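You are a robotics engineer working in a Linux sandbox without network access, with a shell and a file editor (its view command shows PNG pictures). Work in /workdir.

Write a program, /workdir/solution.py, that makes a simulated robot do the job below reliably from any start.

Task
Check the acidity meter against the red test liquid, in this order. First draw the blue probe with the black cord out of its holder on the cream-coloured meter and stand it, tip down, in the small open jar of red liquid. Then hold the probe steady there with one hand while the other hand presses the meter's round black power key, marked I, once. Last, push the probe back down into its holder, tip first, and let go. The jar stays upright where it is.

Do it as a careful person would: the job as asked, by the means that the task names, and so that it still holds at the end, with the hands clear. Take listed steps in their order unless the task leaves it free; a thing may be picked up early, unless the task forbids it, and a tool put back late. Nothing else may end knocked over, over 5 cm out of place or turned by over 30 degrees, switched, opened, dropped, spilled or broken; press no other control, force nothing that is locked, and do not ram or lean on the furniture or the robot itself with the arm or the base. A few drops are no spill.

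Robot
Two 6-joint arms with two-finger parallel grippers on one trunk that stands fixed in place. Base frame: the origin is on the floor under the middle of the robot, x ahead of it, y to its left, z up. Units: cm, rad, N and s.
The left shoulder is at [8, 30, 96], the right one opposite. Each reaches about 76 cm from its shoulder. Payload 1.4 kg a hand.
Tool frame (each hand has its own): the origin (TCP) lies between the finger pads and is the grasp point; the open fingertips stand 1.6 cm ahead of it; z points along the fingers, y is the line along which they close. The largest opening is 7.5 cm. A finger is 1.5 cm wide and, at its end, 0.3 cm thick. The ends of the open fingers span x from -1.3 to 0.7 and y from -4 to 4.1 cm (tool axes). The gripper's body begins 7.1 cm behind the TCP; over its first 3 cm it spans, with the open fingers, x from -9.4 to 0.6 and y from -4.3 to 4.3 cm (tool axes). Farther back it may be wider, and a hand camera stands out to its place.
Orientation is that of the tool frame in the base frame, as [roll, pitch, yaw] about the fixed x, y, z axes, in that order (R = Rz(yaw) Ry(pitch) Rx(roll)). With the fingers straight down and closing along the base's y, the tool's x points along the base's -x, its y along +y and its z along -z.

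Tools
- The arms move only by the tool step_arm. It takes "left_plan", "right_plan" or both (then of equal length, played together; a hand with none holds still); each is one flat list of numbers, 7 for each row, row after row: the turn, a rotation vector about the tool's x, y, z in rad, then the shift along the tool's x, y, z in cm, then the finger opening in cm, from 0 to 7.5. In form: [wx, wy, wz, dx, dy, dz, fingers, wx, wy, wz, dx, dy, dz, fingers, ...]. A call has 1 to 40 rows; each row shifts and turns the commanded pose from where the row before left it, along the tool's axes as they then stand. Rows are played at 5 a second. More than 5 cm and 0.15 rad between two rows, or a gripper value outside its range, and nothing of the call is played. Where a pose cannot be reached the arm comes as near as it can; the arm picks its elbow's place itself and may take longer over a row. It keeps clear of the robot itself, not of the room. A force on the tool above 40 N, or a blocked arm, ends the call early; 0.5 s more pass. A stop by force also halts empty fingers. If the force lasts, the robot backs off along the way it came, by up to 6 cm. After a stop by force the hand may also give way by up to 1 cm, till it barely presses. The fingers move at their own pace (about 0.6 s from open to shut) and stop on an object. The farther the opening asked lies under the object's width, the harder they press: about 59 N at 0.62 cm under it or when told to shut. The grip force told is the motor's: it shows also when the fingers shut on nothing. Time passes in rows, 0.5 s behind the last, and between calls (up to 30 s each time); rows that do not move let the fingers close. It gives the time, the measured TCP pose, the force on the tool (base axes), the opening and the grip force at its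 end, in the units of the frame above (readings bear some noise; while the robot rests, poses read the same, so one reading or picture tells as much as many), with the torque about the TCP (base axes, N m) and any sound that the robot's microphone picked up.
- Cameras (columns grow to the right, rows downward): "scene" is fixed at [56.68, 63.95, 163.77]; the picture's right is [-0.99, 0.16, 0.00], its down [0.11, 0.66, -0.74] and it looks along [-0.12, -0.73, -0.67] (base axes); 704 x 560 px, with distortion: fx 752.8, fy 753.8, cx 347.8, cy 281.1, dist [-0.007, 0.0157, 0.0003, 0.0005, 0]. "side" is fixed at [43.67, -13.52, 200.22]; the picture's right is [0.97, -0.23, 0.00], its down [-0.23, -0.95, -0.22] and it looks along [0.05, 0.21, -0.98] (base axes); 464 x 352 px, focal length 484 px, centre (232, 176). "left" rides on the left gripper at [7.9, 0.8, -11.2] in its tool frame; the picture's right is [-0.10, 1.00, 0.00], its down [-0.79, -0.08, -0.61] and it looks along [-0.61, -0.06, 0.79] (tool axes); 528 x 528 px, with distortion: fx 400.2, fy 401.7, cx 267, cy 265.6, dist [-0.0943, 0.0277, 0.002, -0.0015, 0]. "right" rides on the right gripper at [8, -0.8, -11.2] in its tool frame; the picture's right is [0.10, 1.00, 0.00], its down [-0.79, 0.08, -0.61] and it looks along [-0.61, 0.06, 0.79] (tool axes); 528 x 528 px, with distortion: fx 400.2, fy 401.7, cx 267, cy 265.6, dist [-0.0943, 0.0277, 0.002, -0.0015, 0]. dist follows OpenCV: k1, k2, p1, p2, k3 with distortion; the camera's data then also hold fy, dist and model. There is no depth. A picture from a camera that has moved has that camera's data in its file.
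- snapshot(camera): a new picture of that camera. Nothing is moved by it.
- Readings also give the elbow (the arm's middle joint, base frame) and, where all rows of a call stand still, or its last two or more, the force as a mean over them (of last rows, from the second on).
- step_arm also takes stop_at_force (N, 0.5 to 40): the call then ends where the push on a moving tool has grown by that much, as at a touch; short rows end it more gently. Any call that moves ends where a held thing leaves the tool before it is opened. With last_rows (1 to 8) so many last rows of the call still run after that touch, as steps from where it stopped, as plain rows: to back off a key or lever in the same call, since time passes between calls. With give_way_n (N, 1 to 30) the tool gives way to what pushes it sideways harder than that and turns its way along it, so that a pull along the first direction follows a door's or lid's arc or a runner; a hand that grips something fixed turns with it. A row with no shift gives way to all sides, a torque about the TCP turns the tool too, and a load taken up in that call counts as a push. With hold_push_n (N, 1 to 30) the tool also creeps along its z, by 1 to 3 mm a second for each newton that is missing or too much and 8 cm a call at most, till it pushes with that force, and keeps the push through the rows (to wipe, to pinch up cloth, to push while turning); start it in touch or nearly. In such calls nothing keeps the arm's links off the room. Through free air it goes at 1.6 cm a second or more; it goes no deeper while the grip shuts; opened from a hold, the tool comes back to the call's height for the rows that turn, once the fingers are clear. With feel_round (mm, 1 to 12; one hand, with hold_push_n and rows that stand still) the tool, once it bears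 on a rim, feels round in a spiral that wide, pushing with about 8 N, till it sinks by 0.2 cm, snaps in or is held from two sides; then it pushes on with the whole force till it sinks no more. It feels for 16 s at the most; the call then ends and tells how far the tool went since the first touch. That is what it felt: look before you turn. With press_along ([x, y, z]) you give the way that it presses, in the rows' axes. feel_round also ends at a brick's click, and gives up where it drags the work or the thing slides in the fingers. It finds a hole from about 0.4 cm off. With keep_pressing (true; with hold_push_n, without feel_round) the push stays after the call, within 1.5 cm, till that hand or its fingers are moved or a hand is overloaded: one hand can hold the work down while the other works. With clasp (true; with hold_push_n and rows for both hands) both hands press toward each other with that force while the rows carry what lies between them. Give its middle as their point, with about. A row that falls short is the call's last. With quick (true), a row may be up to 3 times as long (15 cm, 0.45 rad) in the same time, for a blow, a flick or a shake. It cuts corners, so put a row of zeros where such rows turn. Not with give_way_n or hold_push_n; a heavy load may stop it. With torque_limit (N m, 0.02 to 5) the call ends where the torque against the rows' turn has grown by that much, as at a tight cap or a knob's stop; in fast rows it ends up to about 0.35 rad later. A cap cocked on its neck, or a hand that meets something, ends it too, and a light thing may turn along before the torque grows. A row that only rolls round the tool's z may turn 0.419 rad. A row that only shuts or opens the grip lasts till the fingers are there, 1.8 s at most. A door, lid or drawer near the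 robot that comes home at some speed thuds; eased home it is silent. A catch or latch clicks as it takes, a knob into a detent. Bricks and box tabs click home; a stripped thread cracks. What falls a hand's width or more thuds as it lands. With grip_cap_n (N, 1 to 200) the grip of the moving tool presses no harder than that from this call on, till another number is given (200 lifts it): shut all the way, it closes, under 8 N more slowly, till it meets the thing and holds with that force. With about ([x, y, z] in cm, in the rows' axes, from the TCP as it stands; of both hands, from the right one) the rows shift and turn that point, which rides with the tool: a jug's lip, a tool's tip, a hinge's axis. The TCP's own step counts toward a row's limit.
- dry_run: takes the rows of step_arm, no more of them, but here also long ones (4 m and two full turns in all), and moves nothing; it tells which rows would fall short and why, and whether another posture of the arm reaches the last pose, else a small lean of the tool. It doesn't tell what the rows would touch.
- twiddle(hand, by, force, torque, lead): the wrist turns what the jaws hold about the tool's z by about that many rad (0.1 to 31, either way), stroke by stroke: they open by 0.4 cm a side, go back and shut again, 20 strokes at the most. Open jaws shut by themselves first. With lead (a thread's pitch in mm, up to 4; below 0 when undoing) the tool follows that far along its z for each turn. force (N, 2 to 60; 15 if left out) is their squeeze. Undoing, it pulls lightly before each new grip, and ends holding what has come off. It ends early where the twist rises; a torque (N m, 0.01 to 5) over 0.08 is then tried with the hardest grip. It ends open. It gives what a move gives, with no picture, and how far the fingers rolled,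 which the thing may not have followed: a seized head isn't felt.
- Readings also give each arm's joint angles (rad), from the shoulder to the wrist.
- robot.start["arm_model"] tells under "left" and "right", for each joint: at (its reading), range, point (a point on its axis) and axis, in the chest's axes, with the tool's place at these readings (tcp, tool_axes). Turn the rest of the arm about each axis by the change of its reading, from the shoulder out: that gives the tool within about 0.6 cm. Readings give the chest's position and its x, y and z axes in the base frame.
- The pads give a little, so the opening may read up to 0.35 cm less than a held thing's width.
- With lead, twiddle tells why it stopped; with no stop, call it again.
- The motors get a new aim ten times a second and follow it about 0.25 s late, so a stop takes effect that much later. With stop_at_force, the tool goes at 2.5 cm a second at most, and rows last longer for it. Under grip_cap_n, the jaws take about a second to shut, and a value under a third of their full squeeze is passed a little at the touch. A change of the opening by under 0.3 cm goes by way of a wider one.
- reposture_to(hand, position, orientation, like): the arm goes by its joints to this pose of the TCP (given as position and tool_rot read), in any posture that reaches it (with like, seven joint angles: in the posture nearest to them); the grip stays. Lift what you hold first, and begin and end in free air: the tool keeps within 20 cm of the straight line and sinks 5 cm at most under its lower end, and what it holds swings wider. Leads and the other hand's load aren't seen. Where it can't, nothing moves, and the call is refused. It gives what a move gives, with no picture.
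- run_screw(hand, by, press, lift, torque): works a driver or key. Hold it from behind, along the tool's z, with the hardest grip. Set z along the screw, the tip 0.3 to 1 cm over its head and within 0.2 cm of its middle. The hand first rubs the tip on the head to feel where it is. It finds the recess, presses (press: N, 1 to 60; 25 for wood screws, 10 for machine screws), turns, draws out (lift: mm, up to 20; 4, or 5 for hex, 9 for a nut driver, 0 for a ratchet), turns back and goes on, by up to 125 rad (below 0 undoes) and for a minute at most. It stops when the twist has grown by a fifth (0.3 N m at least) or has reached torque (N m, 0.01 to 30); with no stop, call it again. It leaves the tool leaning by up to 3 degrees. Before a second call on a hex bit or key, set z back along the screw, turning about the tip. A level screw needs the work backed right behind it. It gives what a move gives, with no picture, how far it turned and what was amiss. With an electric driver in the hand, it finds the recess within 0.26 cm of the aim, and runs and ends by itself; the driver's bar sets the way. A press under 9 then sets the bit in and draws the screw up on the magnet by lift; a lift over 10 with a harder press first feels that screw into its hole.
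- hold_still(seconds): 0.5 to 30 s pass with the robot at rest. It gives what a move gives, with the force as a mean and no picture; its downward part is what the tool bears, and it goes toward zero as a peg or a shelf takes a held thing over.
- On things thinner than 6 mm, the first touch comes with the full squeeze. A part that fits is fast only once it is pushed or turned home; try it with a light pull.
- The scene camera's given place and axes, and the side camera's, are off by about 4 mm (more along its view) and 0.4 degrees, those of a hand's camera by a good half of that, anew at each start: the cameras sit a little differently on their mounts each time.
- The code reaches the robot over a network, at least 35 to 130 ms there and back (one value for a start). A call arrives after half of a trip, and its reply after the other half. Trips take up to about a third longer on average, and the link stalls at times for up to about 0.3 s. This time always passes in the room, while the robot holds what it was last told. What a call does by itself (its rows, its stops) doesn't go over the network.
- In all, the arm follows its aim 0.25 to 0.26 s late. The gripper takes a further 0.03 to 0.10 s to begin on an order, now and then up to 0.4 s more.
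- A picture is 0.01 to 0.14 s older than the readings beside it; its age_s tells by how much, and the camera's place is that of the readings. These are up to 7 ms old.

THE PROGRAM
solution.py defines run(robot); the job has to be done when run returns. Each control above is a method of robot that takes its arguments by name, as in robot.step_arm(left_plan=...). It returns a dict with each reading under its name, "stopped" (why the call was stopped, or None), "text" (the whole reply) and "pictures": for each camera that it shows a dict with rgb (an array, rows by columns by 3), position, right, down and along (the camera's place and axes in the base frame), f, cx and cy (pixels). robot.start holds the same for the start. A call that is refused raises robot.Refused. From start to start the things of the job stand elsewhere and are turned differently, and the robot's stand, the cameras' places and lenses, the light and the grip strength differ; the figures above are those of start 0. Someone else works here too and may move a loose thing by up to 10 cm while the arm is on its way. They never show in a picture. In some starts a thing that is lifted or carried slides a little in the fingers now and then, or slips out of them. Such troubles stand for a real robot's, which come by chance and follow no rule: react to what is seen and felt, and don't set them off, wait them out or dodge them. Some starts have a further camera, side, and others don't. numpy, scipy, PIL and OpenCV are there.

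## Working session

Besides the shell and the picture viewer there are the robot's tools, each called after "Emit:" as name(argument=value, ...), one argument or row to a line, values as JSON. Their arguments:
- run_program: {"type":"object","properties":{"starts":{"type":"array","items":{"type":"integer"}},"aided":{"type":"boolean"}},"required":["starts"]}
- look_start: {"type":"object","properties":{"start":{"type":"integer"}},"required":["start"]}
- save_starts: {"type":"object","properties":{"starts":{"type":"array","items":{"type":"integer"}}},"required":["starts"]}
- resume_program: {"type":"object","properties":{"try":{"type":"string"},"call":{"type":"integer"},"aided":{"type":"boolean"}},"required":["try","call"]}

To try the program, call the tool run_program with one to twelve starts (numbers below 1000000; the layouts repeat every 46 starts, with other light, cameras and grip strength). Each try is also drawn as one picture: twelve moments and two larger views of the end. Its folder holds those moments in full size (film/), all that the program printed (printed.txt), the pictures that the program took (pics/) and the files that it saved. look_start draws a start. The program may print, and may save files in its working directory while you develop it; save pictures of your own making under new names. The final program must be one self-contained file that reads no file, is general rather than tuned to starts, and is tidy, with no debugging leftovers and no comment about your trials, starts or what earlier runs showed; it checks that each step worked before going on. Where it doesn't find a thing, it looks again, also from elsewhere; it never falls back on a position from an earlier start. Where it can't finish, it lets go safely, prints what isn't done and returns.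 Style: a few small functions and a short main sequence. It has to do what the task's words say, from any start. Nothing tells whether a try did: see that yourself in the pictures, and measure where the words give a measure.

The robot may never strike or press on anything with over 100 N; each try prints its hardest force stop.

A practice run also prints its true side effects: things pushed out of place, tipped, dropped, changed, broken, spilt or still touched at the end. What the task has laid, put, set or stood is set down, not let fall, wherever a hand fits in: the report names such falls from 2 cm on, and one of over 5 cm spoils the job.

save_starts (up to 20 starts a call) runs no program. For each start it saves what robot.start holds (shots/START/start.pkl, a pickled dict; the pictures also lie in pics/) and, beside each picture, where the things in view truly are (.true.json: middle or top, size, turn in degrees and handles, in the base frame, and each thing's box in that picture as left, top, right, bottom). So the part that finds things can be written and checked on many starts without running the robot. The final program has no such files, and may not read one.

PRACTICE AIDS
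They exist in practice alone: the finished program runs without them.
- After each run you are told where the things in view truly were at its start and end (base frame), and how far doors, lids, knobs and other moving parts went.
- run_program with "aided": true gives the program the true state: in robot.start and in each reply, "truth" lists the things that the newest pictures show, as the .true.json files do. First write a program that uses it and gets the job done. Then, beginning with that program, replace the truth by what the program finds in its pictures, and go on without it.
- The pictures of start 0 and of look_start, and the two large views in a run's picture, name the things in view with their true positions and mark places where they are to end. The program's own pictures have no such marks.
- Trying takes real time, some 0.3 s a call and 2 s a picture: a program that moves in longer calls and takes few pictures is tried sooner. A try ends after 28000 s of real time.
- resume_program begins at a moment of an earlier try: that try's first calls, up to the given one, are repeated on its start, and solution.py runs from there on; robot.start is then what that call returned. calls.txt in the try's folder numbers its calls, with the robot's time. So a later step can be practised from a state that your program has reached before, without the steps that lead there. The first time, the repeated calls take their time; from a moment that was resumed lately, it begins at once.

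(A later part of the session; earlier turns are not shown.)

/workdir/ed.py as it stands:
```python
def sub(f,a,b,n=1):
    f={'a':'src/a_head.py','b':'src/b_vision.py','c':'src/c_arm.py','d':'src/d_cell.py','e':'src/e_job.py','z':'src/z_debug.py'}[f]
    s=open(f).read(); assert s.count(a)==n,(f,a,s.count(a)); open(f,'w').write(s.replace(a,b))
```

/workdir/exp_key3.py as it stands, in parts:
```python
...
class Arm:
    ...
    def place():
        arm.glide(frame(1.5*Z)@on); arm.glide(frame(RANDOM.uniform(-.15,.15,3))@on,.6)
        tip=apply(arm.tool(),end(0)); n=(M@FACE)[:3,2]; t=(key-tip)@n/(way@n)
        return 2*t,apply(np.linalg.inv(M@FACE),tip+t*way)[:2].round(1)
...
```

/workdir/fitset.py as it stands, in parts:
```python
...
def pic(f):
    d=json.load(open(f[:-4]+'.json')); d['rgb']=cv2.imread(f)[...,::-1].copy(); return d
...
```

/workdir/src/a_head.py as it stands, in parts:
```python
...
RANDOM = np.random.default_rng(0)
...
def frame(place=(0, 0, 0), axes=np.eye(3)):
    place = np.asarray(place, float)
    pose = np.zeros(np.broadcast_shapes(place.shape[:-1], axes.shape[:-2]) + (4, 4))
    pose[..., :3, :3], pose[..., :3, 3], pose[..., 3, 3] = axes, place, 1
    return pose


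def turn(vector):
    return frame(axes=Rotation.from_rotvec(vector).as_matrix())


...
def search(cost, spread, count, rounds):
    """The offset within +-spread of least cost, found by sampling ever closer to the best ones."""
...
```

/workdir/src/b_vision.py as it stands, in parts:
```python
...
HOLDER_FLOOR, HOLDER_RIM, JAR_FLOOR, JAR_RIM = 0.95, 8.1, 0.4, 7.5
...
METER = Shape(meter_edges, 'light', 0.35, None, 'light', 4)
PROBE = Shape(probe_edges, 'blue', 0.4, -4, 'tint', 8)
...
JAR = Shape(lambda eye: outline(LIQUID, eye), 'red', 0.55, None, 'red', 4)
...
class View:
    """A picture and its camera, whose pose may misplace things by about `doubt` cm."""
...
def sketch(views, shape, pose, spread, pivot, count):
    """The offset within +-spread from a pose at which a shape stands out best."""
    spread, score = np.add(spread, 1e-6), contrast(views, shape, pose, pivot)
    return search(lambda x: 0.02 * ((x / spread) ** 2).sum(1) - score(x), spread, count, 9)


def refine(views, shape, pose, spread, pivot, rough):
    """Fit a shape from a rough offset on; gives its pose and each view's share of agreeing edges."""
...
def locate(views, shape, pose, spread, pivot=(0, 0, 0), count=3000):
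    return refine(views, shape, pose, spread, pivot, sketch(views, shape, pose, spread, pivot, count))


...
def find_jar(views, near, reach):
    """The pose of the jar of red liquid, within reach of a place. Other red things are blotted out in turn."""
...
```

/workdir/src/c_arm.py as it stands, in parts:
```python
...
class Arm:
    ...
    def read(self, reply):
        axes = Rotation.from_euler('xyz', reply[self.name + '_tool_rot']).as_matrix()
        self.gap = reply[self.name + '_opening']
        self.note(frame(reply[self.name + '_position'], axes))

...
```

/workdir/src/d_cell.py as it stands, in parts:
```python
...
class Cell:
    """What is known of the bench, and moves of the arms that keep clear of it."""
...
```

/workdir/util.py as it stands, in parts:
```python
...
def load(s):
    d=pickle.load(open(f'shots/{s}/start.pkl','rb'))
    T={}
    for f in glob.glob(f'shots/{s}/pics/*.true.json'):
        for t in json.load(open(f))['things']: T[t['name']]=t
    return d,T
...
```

View /workdir/o.png

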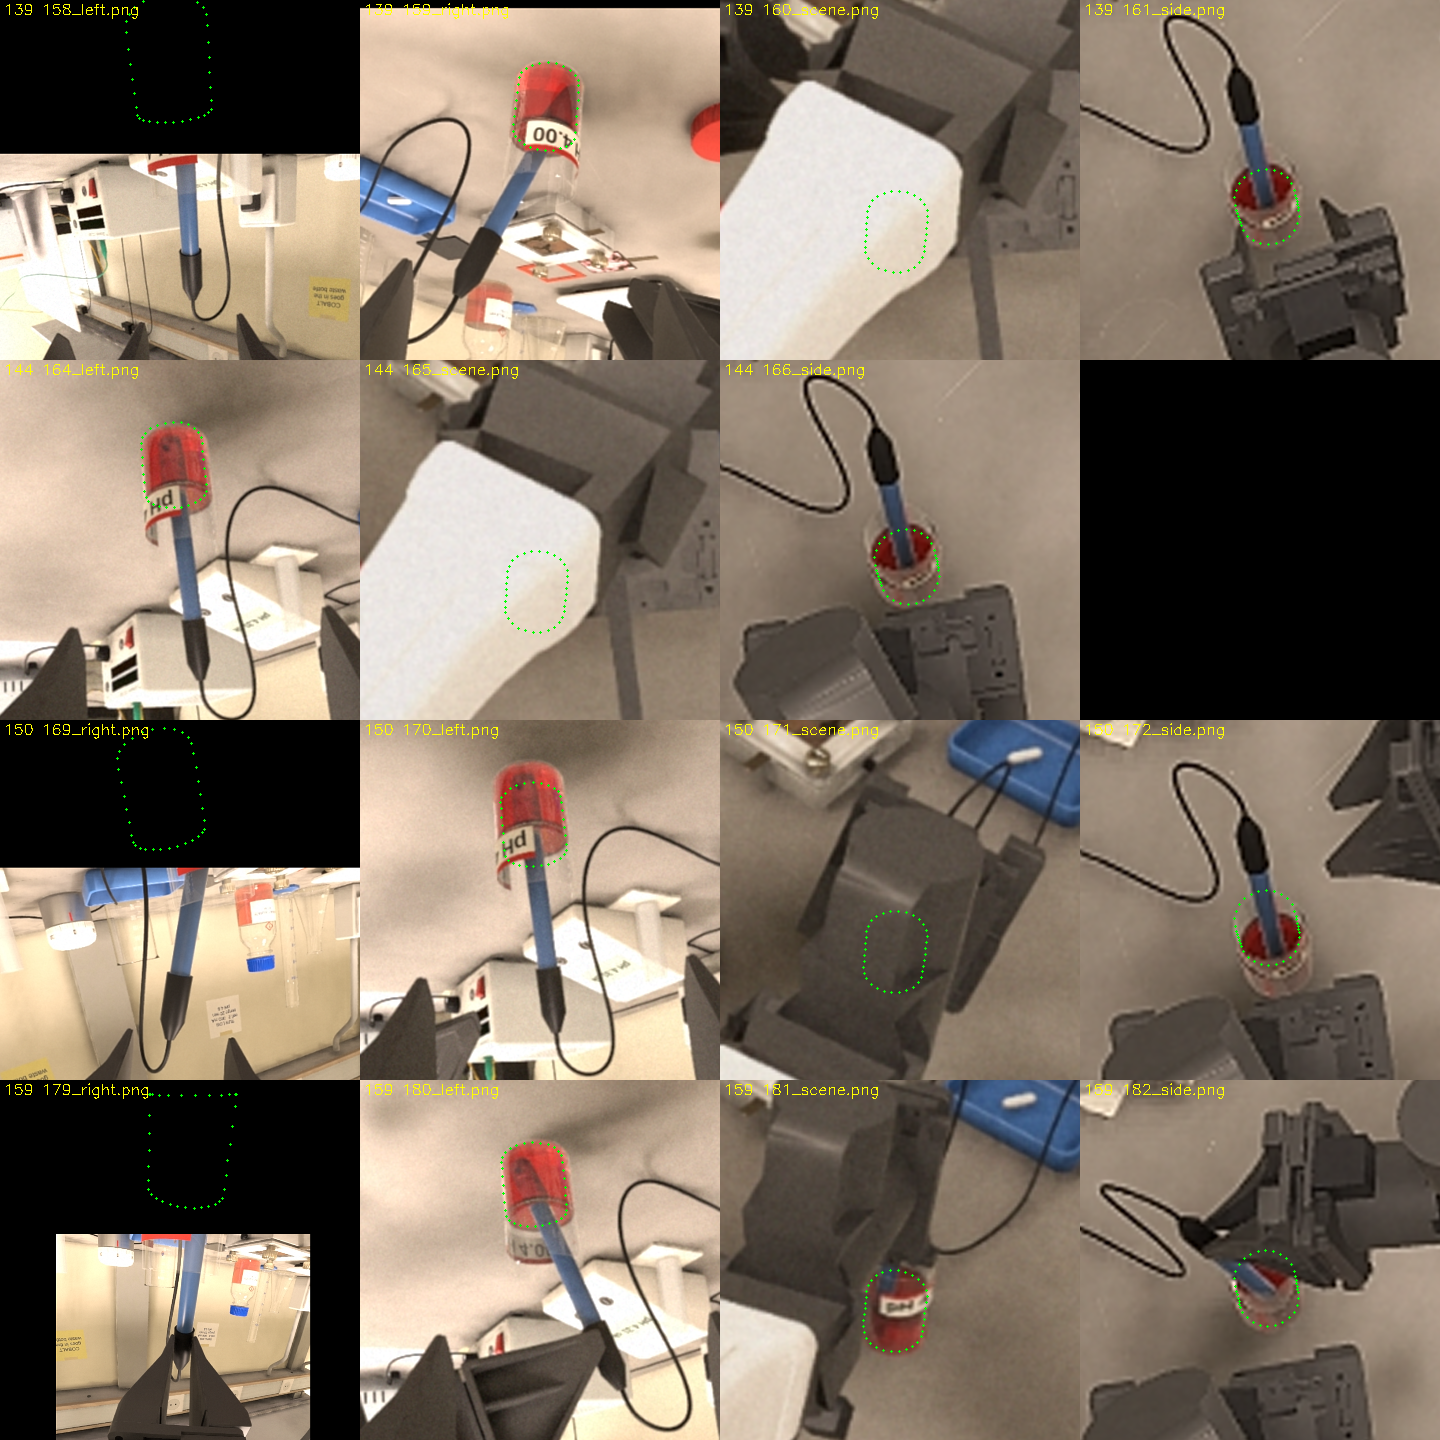

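```bash
cd /workdir && cat > t44.py <<'E'
import glob,re,numpy as np,sys
np.set_printoptions(precision=2,suppress=True,linewidth=200)
allE=[];own=[]
for f in sorted(glob.glob(sys.argv[1]+'/log.txt')):
    L=open(f).read().split('\n');J=[]
    for i,l in enumerate(L):
        g=re.search(r'^ *(\d+) .* jar \[(.*?)\] \[(.*?)\]',l)
        if g: J.append((int(g[1]),np.array(g[2].split(),float),np.array(g[3].split(),float)))
    med=np.median([j[1] for j in J],0)
    for k,(n,p,s) in enumerate(J):
        e=np.linalg.norm(p-med)
        if n>24:
            allE.append((e,s.max(),s.sum()))
            if e>0.6 and np.linalg.norm(p-J[k-1][1])>.45: print(f[5:-8],n,'off',p-med,'from prev',p-J[k-1][1],s)
A=np.array(allE);print(len(A),np.percentile(A[:,0],[50,90,99]))
for lo,hi in((.4,.5),(.5,.6),(.6,.7),(.7,1.1)):
    m=(A[:,1]>=lo)&(A[:,1]<hi);print(lo,m.sum(),np.percentile(A[m,0],[50,90,99]))
E
python t44.py 'runs/03[2-5]_*'; python - <<'E'
import glob,re,numpy as np
np.set_printoptions(precision=2,suppress=True,linewidth=200)
# approach fits: the probe line followed by choose + follow within take, with 2 hand views
R=[]
for f in sorted(glob.glob('/workdir/runs/03[2-5]_*/log.txt')):
    L=[l for l in open(f).read().split('\n') if not re.search('calib|fingers|meter\?|METER| jar |find_jar|steer',l)]
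    for i,l in enumerate(L):
        if re.search(r' gap [lr] (0|1)\.\d+$',l) and 'follow' in L[i-1] and 'choose' in L[i-2]:
            P=[re.search(r'^ *(\d+).* probe \[(.*?)\] tip \[(.*?)\] tilt ([\d.]+) \[(.*?)\]',m) for m in L[i-4:i-2]];P=[p for p in P if p]
            p=max(P,key=lambda p:sum(map(float,p[5].split())));tip=np.array(p[3].split(),float);s=np.array(p[5].split(),float)
            R.append((f[14:-8],int(p[1]),tip[0]<-5,float(p[4]),s))
for jar in(0,1):
    S=[r for r in R if r[2]==jar];print('jar',jar,len(S),'own',np.percentile([r[4][0] for r in S],[0,5,25,50,100]),'tilt',np.percentile([r[3] for r in S],[0,5,25,50,95,100]))
    for r in S:
        if r[4][0]<.3 or (jar and not 17<r[3]<23): print('  ',r)
E
```

```text
033_start62 63 off [-0.38 -0.58] from prev [-0.44 -0.44] [0.58 0.31]
034_start1039 137 off [-0.62 -0.38] from prev [-0.67 -0.44] [0.   0.61 0.  ]
034_start1039 159 off [ 0.7 -0.3] from prev [ 0.51 -0.27] [0.   0.61 0.  ]
035_start1072 53 off [ 0.96 -0.18] from prev [ 0.95 -0.16] [0.   0.14 0.33 0.42]
035_start1083 127 off [ 0.4 -0.5] from prev [ 0.35 -0.44] [0.44 0.67]
035_start1084 96 off [-0.73 -0.18] from prev [-0.73 -0.23] [0.   0.69 0.  ]
035_start1085 35 off [1.4  0.66] from prev [1.55 0.73] [0.   0.   0.83 0.5 ]
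035_start1099 150 off [ 1.24 -1.39] from prev [ 1.34 -1.49] [0.   0.47 0.   0.36]
035_start1099 159 off [ 0.46 -2.42] from prev [-0.78 -1.03] [0.   0.5  0.67 0.5 ]
782 [0.08 0.28 1.87]
0.4 42 [0.11 0.28 1.5 ]
0.5 128 [0.13 0.48 2.09]
0.6 201 [0.09 0.28 0.75]
0.7 411 [0.07 0.21 0.45]
jar 0 46 own [0.21 0.27 0.29 0.33 0.38] tilt [0.   0.1  0.3  0.45 0.97 1.2 ]
   ('032_start211', 27, np.False_, 0.7, array([0.27, 0.38, 0.42]))
   ('032_start233', 27, np.False_, 0.7, array([0.27, 0.38, 0.42]))
   ('032_start39', 26, np.False_, 0.6, array([0.21, 0.42, 0.42]))
   ('032_start43', 27, np.False_, 0.7, array([0.29, 0.42, 0.4 ]))
   ('032_start44', 26, np.False_, 0.9, array([0.29, 0.42, 0.4 ]))
   ('032_start45', 27, np.False_, 0.1, array([0.27, 0.42, 0.06]))
   ('033_start119', 27, np.False_, 0.6, array([0.29, 0.42, 0.38]))
   ('034_start1015', 35, np.False_, 0.3, array([0.27, 0.38, 0.  , 0.52]))
   ('034_start1042', 27, np.False_, 0.8, array([0.29, 0.4 , 0.21]))
   ('035_start1061', 27, np.False_, 0.1, array([0.29, 0.38, 0.19]))
   ('035_start1084', 27, np.False_, 0.8, array([0.29, 0.42, 0.19]))
   ('035_start1085', 35, np.False_, 0.3, array([0.29, 0.38, 0.4 , 0.5 ]))
jar 1 51 own [0.06 0.15 0.39 0.44 0.56] tilt [ 0.1   0.45  1.2   7.6  20.9  21.8 ]
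   ('032_start187', 141, np.True_, 9.0, array([0.52, 0.62, 0.52]))
   ('032_start211', 76, np.True_, 6.7, array([0.46, 0.65, 0.  ]))
   ('032_start211', 137, np.True_, 9.8, array([0.42, 0.52, 0.23]))
   ('032_start233', 163, np.True_, 4.8, array([0.44, 0.6 , 0.5 ]))
   ('032_start40', 126, np.True_, 7.5, array([0.33, 0.54, 0.06]))
   ('032_start42', 72, np.True_, 1.3, array([0.42, 0.65, 0.  ]))
   ('032_start42', 133, np.True_, 1.0, array([0.52, 0.67, 0.65]))
   ('032_start44', 70, np.True_, 14.3, array([0.12, 0.54, 0.75]))
   ('033_start119', 86, np.True_, 5.3, array([0.5 , 0.71, 0.67]))
   ('033_start119', 148, np.True_, 5.9, array([0.42, 0.6 , 0.  ]))
   ('033_start62', 68, np.True_, 0.5, array([0.48, 0.58, 0.25]))
   ('033_start62', 126, np.True_, 0.9, array([0.4 , 0.58, 0.  ]))
   ('033_start75', 133, np.True_, 7.7, array([0.44, 0.6 , 0.62]))
   ('033_start91', 84, np.True_, 0.4, array([0.4 , 0.56, 0.  , 0.15]))
   ('033_start91', 153, np.True_, 0.9, array([0.46, 0.65, 0.  , 0.42]))
   ('033_start95', 86, np.True_, 4.8, array([0.44, 0.58, 0.1 , 0.48]))
   ('033_start97', 170, np.True_, 1.0, array([0.35, 0.58, 0.5 , 0.42]))
   ('034_start1015', 87, np.True_, 4.4, array([0.12, 0.67, 0.  , 0.52]))
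   ('034_start1015', 157, np.True_, 1.3, array([0.44, 0.56, 0.  , 0.42]))
   ('034_start1019', 91, np.True_, 8.4, array([0.54, 0.67, 0.5 , 0.69]))
   ('034_start1019', 156, np.True_, 8.8, array([0.46, 0.67, 0.  , 0.73]))
   ('034_start1023', 74, np.True_, 0.5, array([0.42, 0.52, 0.54]))
   ('034_start1023', 135, np.True_, 0.3, array([0.5 , 0.56, 0.54]))
   ('034_start1028', 65, np.True_, 0.5, array([0.48, 0.58, 0.  ]))
   ('034_start1028', 127, np.True_, 1.1, array([0.42, 0.62, 0.06]))
   ('034_start1039', 147, np.True_, 7.6, array([0.27, 0.58, 0.48]))
   ('035_start1061', 138, np.True_, 7.9, array([0.46, 0.6 , 0.  ]))
   ('035_start1083', 70, np.True_, 4.8, array([0.48, 0.54, 0.08]))
   ('035_start1083', 132, np.True_, 0.5, array([0.42, 0.67, 0.06]))
   ('035_start1085', 92, np.True_, 5.2, array([0.38, 0.67, 0.56, 0.52]))
   ('035_start1085', 159, np.True_, 16.3, array([0.17, 0.58, 0.46, 0.27]))
   ('035_start1093', 84, np.True_, 4.2, array([0.42, 0.48, 0.6 , 0.69]))
   ('035_start1093', 151, np.True_, 0.1, array([0.46, 0.58, 0.62, 0.73]))
   ('035_start1099', 150, np.True_, 0.9, array([0.06, 0.62, 0.  , 0.85]))<stdin>:6: SyntaxWarning: invalid escape sequence '\?'
```

```bash
cd /workdir && export OMP_NUM_THREADS=1 OPENBLAS_NUM_THREADS=1 && grep -n "jar \[\|METER\|meter?" runs/035_start1085/log.txt | head -12 | cut -c1-110; cat > t45.py <<'E'
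import sys,re
exec(open('fitset.py').read().split("def cases")[0])
def looks(run):
    fs=[f for f in sorted(glob.glob(run+'/pics/*.png')) if '/000_' not in f]
    F=pickle.load(open(run+'/fits.pkl','rb'));seen={}
    for f in F: seen[f['n']]=f
    med=np.median([f['jar'] for f in seen.values()],0)
    for n,f in seen.items():
        vs=[]
        for d in f['views']:
            v=View(pic(fs[d['tag']]),0); v.pose=d['pose']; v.doubt=d['doubt']; vs.append(v)
        yield n,f,vs,med
def one(run):
    out=[];jar=None
    for n,f,vs,med in looks(run):
        if jar is None: jar=f['jar']
        new,sh=refine(vs,JAR,jar,[.15,.15,0,0,0,0],(0,0,0),np.zeros(6))
        if sh.max()>.3: jar=new
        row=[n,np.linalg.norm(f['jar']-med),np.linalg.norm(jar-med),sh.max(),sh.sum()]
        for d in(1,2,4):
            a=RANDOM.uniform(0,6.3);p,s=refine(vs,JAR,frame((d*np.cos(a),d*np.sin(a),0))@med,[.15,.15,0,0,0,0],(0,0,0),np.zeros(6));row+=[s.max(),s.sum(),np.linalg.norm(p-med)]
        w,s=locate(vs,JAR,med,[12,12,0,0,0,0],count=1728);row+=[s.max(),s.sum(),np.linalg.norm(w-med)]
        out.append(row)
    return run,np.array(out)
if __name__=='__main__':
    from multiprocessing import Pool
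    with Pool(2) as p: R=p.map(one,[r for r in sorted(glob.glob('runs/03[45]_*'))],1)
    pickle.dump(R,open('t45.pkl','wb'))
    A=np.vstack([a for r,a in R if '1099' not in r and '1017' not in r]);P=[1,5,25,50,75,95,99,100]
    for k,name in enumerate('n old_err new_err max sum 1max 1sum 1err 2max 2sum 2err 4max 4sum 4err wmax wsum werr'.split()): print(name,np.percentile(A[:,k],P))
    for r,a in R:
        for row in a:
            if row[3]<.4 or row[16]>.7: print(r[5:],row[[0,1,2,3,4,14,15,16]])
E
time python t45.py
```

```text
2:  4     0    jar [-33.93  15.36] [0.86 0.75] 
10: 10    20    jar [-33.94  15.37] [0.   0.92 0.78] 
16: 14    24    jar [-33.98  15.32] [0.   0.86 0.39] 
23: 19    40    jar [-33.94  15.37] [0.   0.75 0.75] 
29: 23    44    jar [-33.93  15.36] [0.   0.83 0.64] 
41: 28    58        jar [-33.93  15.36] [0.   0.81 0.69] 
48: 35    73        jar [-32.38  16.09] [0.   0.   0.83 0.5 ] 
58: 44    99        METER [-0.13 -0.04  0.  ] 0.3
60: 44    99        jar [-33.97  15.38] [0.   0.   0.89 0.81] 
73: 51   121        jar [-33.7   15.49] [0.   0.69 0.89 0.25] 
84: 61   132        jar [-33.58  15.56] [0.   0.69 0.86 0.25] 
90: 66   135        jar [-33.53  15.59] [0.   0.69 0.89 0.22] 
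n [ 21.    27.2   53.   115.   157.   207.8  230.64 252.  ]
old_err [0.   0.   0.04 0.07 0.13 0.36 0.74 1.53]
new_err [0.   0.01 0.03 0.06 0.1  0.23 0.33 0.39]
max [0.   0.25 0.58 0.72 0.83 0.92 1.   1.  ]
sum [0.   0.25 0.69 1.   1.44 1.91 2.14 2.36]
1max [0.   0.06 0.17 0.25 0.36 0.61 0.72 0.86]
1sum [0.   0.06 0.19 0.36 0.56 0.99 1.31 1.44]
1err [0.51 0.63 0.82 0.89 0.96 1.01 1.04 1.22]
2max [0.   0.   0.08 0.14 0.19 0.36 0.44 0.47]
2sum [0.   0.   0.08 0.19 0.28 0.52 0.65 0.81]
2err [1.83 1.9  1.95 1.99 2.02 2.08 2.14 2.18]
4max [0.   0.   0.   0.06 0.11 0.19 0.25 0.36]
4sum [0.   0.   0.   0.06 0.11 0.25 0.33 0.5 ]
4err [3.85 3.91 3.96 4.   4.   4.04 4.07 4.14]
wmax [0.   0.19 0.53 0.67 0.83 0.92 1.   1.  ]
wsum [0.   0.26 0.69 0.97 1.42 1.88 2.19 2.36]
werr [ 0.    0.01  0.05  0.09  0.24 13.02 14.9  14.92]
034_start1015 [28.    0.06  0.04  0.78  0.78  0.53  0.72 14.89]
034_start1015 [35.    0.04  0.03  0.67  0.67  0.5   0.75 14.91]
034_start1015 [45.    0.04  0.03  0.75  0.75  0.5   0.69 14.85]
034_start1015 [87.    0.05  0.07  0.67  1.28  0.56  1.   14.92]
034_start1015 [150.     0.18   0.13   0.58   1.17   0.58   0.83  14.83]
034_start1015 [157.     0.15   0.15   0.61   1.17   0.56   0.81  14.81]
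034_start1015 [169.     0.1    0.1    0.58   1.11   0.56   0.89  14.8 ]
034_start1015 [175.     0.1    0.11   0.58   0.92   0.56   0.89  14.81]
034_start1015 [183.     0.08   0.02   0.83   0.83   0.44   0.58  14.81]
034_start1015 [195.     0.06   0.01   0.81   0.81   0.56   0.78  14.89]
034_start1015 [203.     0.03   0.02   0.86   0.86   0.56   0.78  14.89]
034_start1015 [210.     0.08   0.05   0.86   0.86   0.56   0.78  14.91]
034_start1015 [218.     0.06   0.05   0.89   0.89   0.56   0.78  14.9 ]
034_start1015 [224.     0.1    0.07   0.89   0.89   0.56   0.78  14.9 ]
034_start1019 [28.    0.08  0.08  0.64  0.64  0.58  1.06 12.67]
034_start1019 [35.    0.09  0.09  0.58  0.58  0.56  1.06 12.67]
034_start1019 [45.    0.11  0.09  0.47  0.47  0.67  1.17 12.67]
034_start1019 [52.    0.13  0.07  0.83  1.06  0.61  1.08 12.63]
034_start1019 [65.    0.35  0.23  0.86  0.97  0.64  1.19 12.61]
034_start1019 [91.    0.04  0.06  0.56  1.08  0.58  1.5  12.75]
034_start1019 [103.     0.02   0.03   0.64   1.39   0.5    1.28  12.76]
034_start1019 [145.     0.03   0.02   0.67   1.44   0.58   1.33  12.76]
034_start1019 [150.     0.08   0.04   0.69   1.19   0.58   1.19  12.75]
034_start1019 [156.     0.11   0.07   0.58   1.17   0.58   1.17  12.73]
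034_start1019 [169.     0.53   0.16   0.5    0.61   0.58   1.14  12.74]
034_start1019 [175.     0.19   0.19   0.72   0.72   0.56   1.11  12.68]
034_start1019 [182.     0.06   0.12   0.47   0.47   0.47   0.94  12.7 ]
034_start1019 [189.     0.05   0.06   0.56   0.56   0.47   0.92  12.71]
034_start1019 [199.     0.1    0.07   0.61   0.61   0.53   0.97  12.7 ]
034_start1019 [208.     0.09   0.08   0.5    0.5    0.56   1.    12.8 ]
034_start1019 [214.     0.08   0.05   0.44   0.44   0.47   0.94  12.74]
034_start1023 [21.    0.05  0.08  0.83  0.92  0.25  0.31  1.47]
034_start1023 [26.    0.05  0.08  0.14  0.22  0.11  0.14  1.  ]
034_start1023 [36.    0.05  0.11  0.81  0.86  0.33  0.33  1.57]
034_start1023 [186.     0.1    0.05   0.17   0.22   0.17   0.22   0.11]
034_start1023 [191.     0.1    0.05   0.11   0.17   0.14   0.19   0.17]
034_start1025 [28.    0.02  0.02  0.86  1.03  0.61  0.83  8.16]
034_start1027 [130.     0.     0.03   0.28   0.28   0.28   0.28   0.15]
034_start1027 [141.     0.     0.03   0.25   0.25   0.28   0.28   0.09]
034_start1027 [146.     0.     0.03   0.25   0.25   0.28   0.28   0.14]
034_start1027 [153.     0.     0.03   0.28   0.28   0.28   0.28   0.13]
034_start1027 [161.     0.     0.03   0.25   0.25   0.25   0.25   0.11]
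034_start1027 [167.     0.     0.03   0.25   0.25   0.25   0.25   0.11]
034_start1028 [60.    0.12  0.08  0.56  1.11  0.36  0.69  0.79]
034_start1028 [146.     0.     0.01   0.     0.     0.     0.     0.  ]
034_start1028 [160.     0.     0.01   0.     0.     0.     0.     0.  ]
034_start1028 [169.     0.     0.01   0.     0.     0.     0.     0.  ]
034_start1028 [179.     0.     0.01   0.     0.     0.     0.     0.  ]
034_start1028 [192.     0.     0.01   0.     0.     0.     0.     0.  ]
034_start1028 [199.     0.     0.01   0.     0.     0.     0.     0.  ]
034_start1028 [204.     0.     0.01   0.     0.     0.     0.     0.  ]
034_start1030 [163.     0.08   0.05   0.56   0.56   0.47   0.47   1.78]
034_start1032 [26.    0.02  0.02  0.19  0.19  0.17  0.17  0.05]
034_start1032 [101.     0.15   0.05   0.39   0.39   0.42   0.42   0.11]
034_start1032 [120.     0.06   0.01   0.36   0.36   0.36   0.36   0.06]
034_start1032 [129.     0.06   0.01   0.     0.     0.06   0.06   3.97]
034_start1032 [134.     0.06   0.01   0.17   0.17   0.17   0.17   0.1 ]
034_start1034 [44.    0.2   0.09  0.5   0.5   0.33  0.53 13.03]
034_start1034 [118.     0.11   0.14   0.5    0.64   0.44   0.69  13.05]
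034_start1034 [126.     0.02   0.1    0.61   0.72   0.44   0.64  13.03]
034_start1034 [136.     0.11   0.04   0.58   0.58   0.53   0.75  12.97]
034_start1034 [143.     0.16   0.06   0.53   0.53   0.5    0.75  12.93]
034_start1034 [149.     0.16   0.07   0.33   0.58   0.31   0.53   0.17]
034_start1039 [137.     0.72   0.17   0.56   0.56   0.61   0.61   0.72]
034_start1039 [141.     0.72   0.1    0.61   0.61   0.53   0.53   0.7 ]
034_start1039 [147.     0.18   0.16   0.58   1.03   0.19   0.33   8.96]
034_start1039 [155.     0.18   0.22   0.58   0.58   0.36   0.58   9.03]
034_start1039 [159.     0.74   0.24   0.56   0.56   0.17   0.28   8.86]
034_start1039 [170.     0.07   0.16   0.53   0.78   0.19   0.36   8.66]
034_start1039 [175.     0.22   0.2    0.61   1.03   0.5    0.75   8.93]
034_start1039 [230.     0.05   0.04   0.89   0.89   0.39   0.39   8.41]
035_start1061 [21.    0.43  0.39  0.31  0.31  0.31  0.31  0.34]
035_start1061 [27.    0.43  0.39  0.31  0.31  0.31  0.31  0.41]
035_start1061 [36.    0.43  0.35  0.31  0.31  0.31  0.31  0.26]
035_start1061 [124.     0.42   0.27   0.5    0.5    0.22   0.44  14.47]
035_start1061 [128.     0.06   0.08   0.56   0.56   0.08   0.08  14.75]
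035_start1061 [138.     0.05   0.01   0.56   0.56   0.19   0.28  14.65]
035_start1061 [154.     0.     0.03   0.61   0.61   0.39   0.39   0.87]
035_start1061 [161.     0.     0.05   0.36   0.36   0.36   0.36   0.18]
035_start1061 [170.     0.     0.1    0.36   0.36   0.36   0.36   0.19]
035_start1061 [177.     0.     0.12   0.36   0.36   0.36   0.36   0.17]
035_start1061 [189.     0.     0.15   0.39   0.39   0.39   0.39   0.21]
035_start1061 [200.     0.     0.18   0.36   0.36   0.39   0.39   0.24]
035_start1061 [205.     0.     0.18   0.36   0.36   0.36   0.36   0.2 ]
035_start1072 [53.    0.98  0.07  0.69  1.22  0.42  0.92  0.98]
035_start1072 [60.    0.98  0.13  0.69  0.78  0.28  0.31  0.91]
035_start1083 [21.    0.05  0.09  0.31  0.31  0.31  0.31  0.19]
035_start1083 [26.    0.05  0.09  0.28  0.28  0.28  0.28  0.26]
035_start1083 [36.    0.05  0.12  0.31  0.31  0.28  0.28  0.16]
035_start1083 [123.     0.1    0.18   0.39   0.39   0.33   0.42   0.18]
035_start1083 [132.     0.71   0.11   0.61   1.17   0.64   1.06   0.74]
035_start1083 [189.     0.15   0.09   0.     0.     0.14   0.14   3.66]
035_start1083 [190.     0.15   0.09   0.     0.     0.     0.     0.  ]
035_start1084 [96.    0.75  0.14  0.61  0.61  0.22  0.33 10.67]
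035_start1084 [112.     0.04   0.04   0.42   0.42   0.25   0.25  10.78]
035_start1084 [119.     0.04   0.04   0.28   0.28   0.36   0.36  10.98]
035_start1084 [126.     0.04   0.04   0.14   0.14   0.36   0.36  11.37]
035_start1084 [131.     0.04   0.04   0.     0.     0.     0.     0.  ]
035_start1084 [135.     0.04   0.03   0.92   0.92   0.39   0.39  10.79]
035_start1085 [51.    0.09  0.04  0.89  1.81  0.28  0.56 10.1 ]
035_start1085 [61.    0.22  0.18  0.89  1.83  0.56  1.14  9.52]
035_start1085 [66.    0.28  0.26  0.86  1.75  0.42  0.97  9.66]
035_start1085 [184.     0.2    0.21   0.67   1.61   0.58   0.97   9.08]
035_start1085 [190.     0.28   0.27   0.89   1.72   0.78   1.28   9.53]
035_start1099 [28.    0.07  0.1   0.75  1.08  0.31  0.58 12.59]
035_start1099 [34.    0.14  0.12  0.67  0.83  0.19  0.39 11.81]
035_start1099 [43.    0.25  0.17  0.75  0.75  0.47  0.81 13.17]
035_start1099 [144.     0.16   0.14   0.44   0.78   0.42   0.81   1.33]
035_start1099 [150.     1.84   0.13   0.5    0.89   0.44   0.83   1.84]
035_start1099 [159.     2.43   0.08   0.31   0.36   0.69   1.67   2.44]
035_start1099 [165.     2.17   0.08   0.06   0.11   0.75   2.03   2.17]
035_start1099 [172.     1.99   0.08   0.03   0.03   0.58   0.58   1.98]
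035_start1099 [183.     1.93   0.08   0.03   0.03   0.53   0.53   1.92]
035_start1099 [191.     1.9    0.08   0.03   0.03   0.56   0.56   1.9 ]
035_start1099 [200.     2.09   0.08   0.06   0.08   0.58   0.83   2.08]
035_start1099 [206.     2.11   0.08   0.17   0.19   0.53   0.94   2.11]
035_start1099 [210.     2.08   0.08   0.11   0.19   0.42   0.56  12.88]
real	1m8.556s
user	1m38.785s
sys	0m2.205s
```

```bash
cd /workdir && export OMP_NUM_THREADS=1 OPENBLAS_NUM_THREADS=1 && python - <<'E'
from ed import sub
sub('b','''    """The pose of the jar of red liquid, within reach of a place. Other red things are blotted out in turn."""''','''    """The jar of red liquid within reach of a place, as locate gives it. Other red things are blotted out in turn."""''')
sub('b','''        if shares.max() > 0.4 and np.linalg.norm(jar - near) < 0.6:
            return jar
''','')
sub('b','''as_lid.sum()):
            return jar
''','''as_lid.sum()):
            return jar, shares
''')
sub('d','''    def look(self, *arms):''','''    def follow_jar(self, views):
        """Keep the jar's place up to date; tells whether it is seen. Only a clearly better fit counts as a move."""
        jar, shares = refine(views, JAR, self.jar, [0.2, 0.2, 0, 0, 0, 0], 0 * Z, np.zeros(6))
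        if shares.max() < 0.6:
            with suppress(Trouble):
                moved, better = find_jar(views, self.jar, 12)
                if better.max() > 0.45 and better.sum() > shares.sum() + 0.3:
                    jar, shares = moved, better
        if shares.max() > 0.3:
            self.jar = jar
        return shares.max() > 0.4

    def look(self, *arms):''')
sub('d','''            self.jar_seen = False
            with suppress(Trouble):
                self.jar, self.jar_seen = find_jar(hands + fixed, self.jar, 12), True
''','''            self.jar_seen = self.follow_jar(hands + fixed)
''')
sub('e','find_jar(views, cell.meter @ frame(-22 * X), 32))','find_jar(views, cell.meter @ frame(-22 * X), 32)[0])')
E
cat > t46.py <<'E'
import sys,re
exec(open('t45.py').read().split("def one")[0]);exec(open('src/c_arm.py').read());exec(open('src/d_cell.py').read())
class C: follow_jar=Cell.follow_jar
def one(run):
    out=[];c=C();c.jar=None;P=[]
    for n,f,vs,med in looks(run):
        if c.jar is None: c.jar=f['jar']
        seen=c.follow_jar(vs)
        out.append([n,np.linalg.norm(f['jar']-med),np.linalg.norm(c.jar-med),seen,np.linalg.norm(f['jar']-c.jar)])
        if f['pivot']<10 and vs[0].doubt==0.03 and np.hypot(*(vs[0].pose-med)[:2,3])<24:
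            fits=[]
            for k in range(3):
                spread=[1.2, 1.2, 0.4, 0.45, 0.45, 0];g=c.jar@frame(JAR_FLOOR*Z)
                rough=sketch(vs,PROBE,g,spread,3.5*Z,6000)
                p,s=refine(vs,PROBE,g@frame(rough[2]*Z),[*spread[:2],.3,*spread[3:]],3.5*Z,rough*(1,1,0,1,1,1));fits.append((p,s))
            P.append((n,c.jar,fits))
    return run,np.array(out),P
if __name__=='__main__':
    from multiprocessing import Pool
    with Pool(2) as p: R=p.map(one,[r for r in sorted(glob.glob('runs/03[2-5]_*'))],1)
    pickle.dump(R,open('t46.pkl','wb'))
    A=np.vstack([a for r,a,_ in R if not re.search('1099|1017|t53',r)]);P=[1,5,25,50,75,95,99,100]
    for k,name in enumerate('n old_err new_err seen'.split()): print(name,np.percentile(A[:,k],P))
    for r,a,P in R:
        for row in a:
            if row[2]>.5 and row[4]>.3: print(r[5:],row)
        for n,jar,fits in P:
            ax=np.array([p[:2,2] for p,s in fits])
            if max(s.sum() for p,s in fits)>.7 and (min(s[0] for p,s in fits)<.3 or np.ptp(ax,axis=0).max()>.05):
                print(r[5:],n,*[f'{p[:2,3]-jar[:2,3]} {p[:2,2]} {s}' for p,s in fits],sep='\n     ')
E
time python t46.py
```

```text
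n [ 21.   26.5  53.5 112.  159.  208.5 234.3 260. ]
old_err [0.   0.01 0.04 0.08 0.15 0.34 0.66 1.53]
new_err [0.01 0.01 0.04 0.07 0.13 0.25 0.38 0.44]
seen [0. 0. 1. 1. 1. 1. 1. 1.]
032_start44
     81
     [-1.13 -0.91] [0.27 0.23] [0.42 0.6  0.38]
     [-1.28 -1.06] [0.27 0.23] [0.23 0.46 0.48]
     [-1.29 -1.07] [0.27 0.23] [0.29 0.46 0.48]
033_start53 [176.     0.    15.08   1.    15.08]
034_start1015
     87
     [-0.4   0.65] [ 0.07 -0.03] [0.15 0.69 0.   0.42]
     [-0.3   0.78] [ 0.06 -0.04] [0.12 0.67 0.   0.52]
     [-0.53  0.07] [0.1  0.02] [0.4  0.69 0.   0.4 ]
034_start1039
     147
     [ 0.5  -0.65] [0.06 0.11] [0.27 0.62 0.48]
     [ 0.52 -0.68] [0.06 0.12] [0.27 0.58 0.48]
     [ 0.52 -0.69] [0.06 0.12] [0.27 0.58 0.48]
035_start1085
     159
     [-1.06  0.06] [ 0.28 -0.12] [0.02 0.58 0.58 0.65]
     [-0.88  0.13] [ 0.25 -0.08] [0.1  0.58 0.46 0.48]
     [-0.56 -0.25] [ 0.21 -0.05] [0.04 0.58 0.4  0.67]
035_start1099
     81
     [-0.87 -0.93] [0.26 0.21] [0.44 0.27 0.   0.65]
     [-0.19 -1.3 ] [0.19 0.26] [0.4  0.23 0.   0.67]
     [-1.18 -0.55] [0.3  0.17] [0.48 0.48 0.   0.54]
real	1m57.791s
user	3m5.250s
sys	0m3.694s
```

```bash
cd /workdir; diff -r src bak/src12 | head -60
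```

```text
diff -r src/b_vision.py bak/src12/b_vision.py
172c172
<     """The jar of red liquid within reach of a place, as locate gives it. Other red things are blotted out in turn."""
---
>     """The pose of the jar of red liquid, within reach of a place. Other red things are blotted out in turn."""
174a175,176
>         if shares.max() > 0.4 and np.linalg.norm(jar - near) < 0.6:
>             return jar
177c179
<             return jar, shares
---
>             return jar
diff -r src/d_cell.py bak/src12/d_cell.py
156,167d155
<     def follow_jar(self, views):
<         """Keep the jar's place up to date; tells whether it is seen. Only a clearly better fit counts as a move."""
<         jar, shares = refine(views, JAR, self.jar, [0.2, 0.2, 0, 0, 0, 0], 0 * Z, np.zeros(6))
<         if shares.max() < 0.6:
<             with suppress(Trouble):
<                 moved, better = find_jar(views, self.jar, 12)
<                 if better.max() > 0.45 and better.sum() > shares.sum() + 0.3:
<                     jar, shares = moved, better
<         if shares.max() > 0.3:
<             self.jar = jar
<         return shares.max() > 0.4
< 
182c170,172
<             self.jar_seen = self.follow_jar(hands + fixed)
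---
>             self.jar_seen = False
>             with suppress(Trouble):
>                 self.jar, self.jar_seen = find_jar(hands + fixed, self.jar, 12), True
diff -r src/e_job.py bak/src12/e_job.py
363c363
<     cell.jar = cell.seek(lambda views: find_jar(views, cell.meter @ frame(-22 * X), 32)[0])
---
>     cell.jar = cell.seek(lambda views: find_jar(views, cell.meter @ frame(-22 * X), 32))
```

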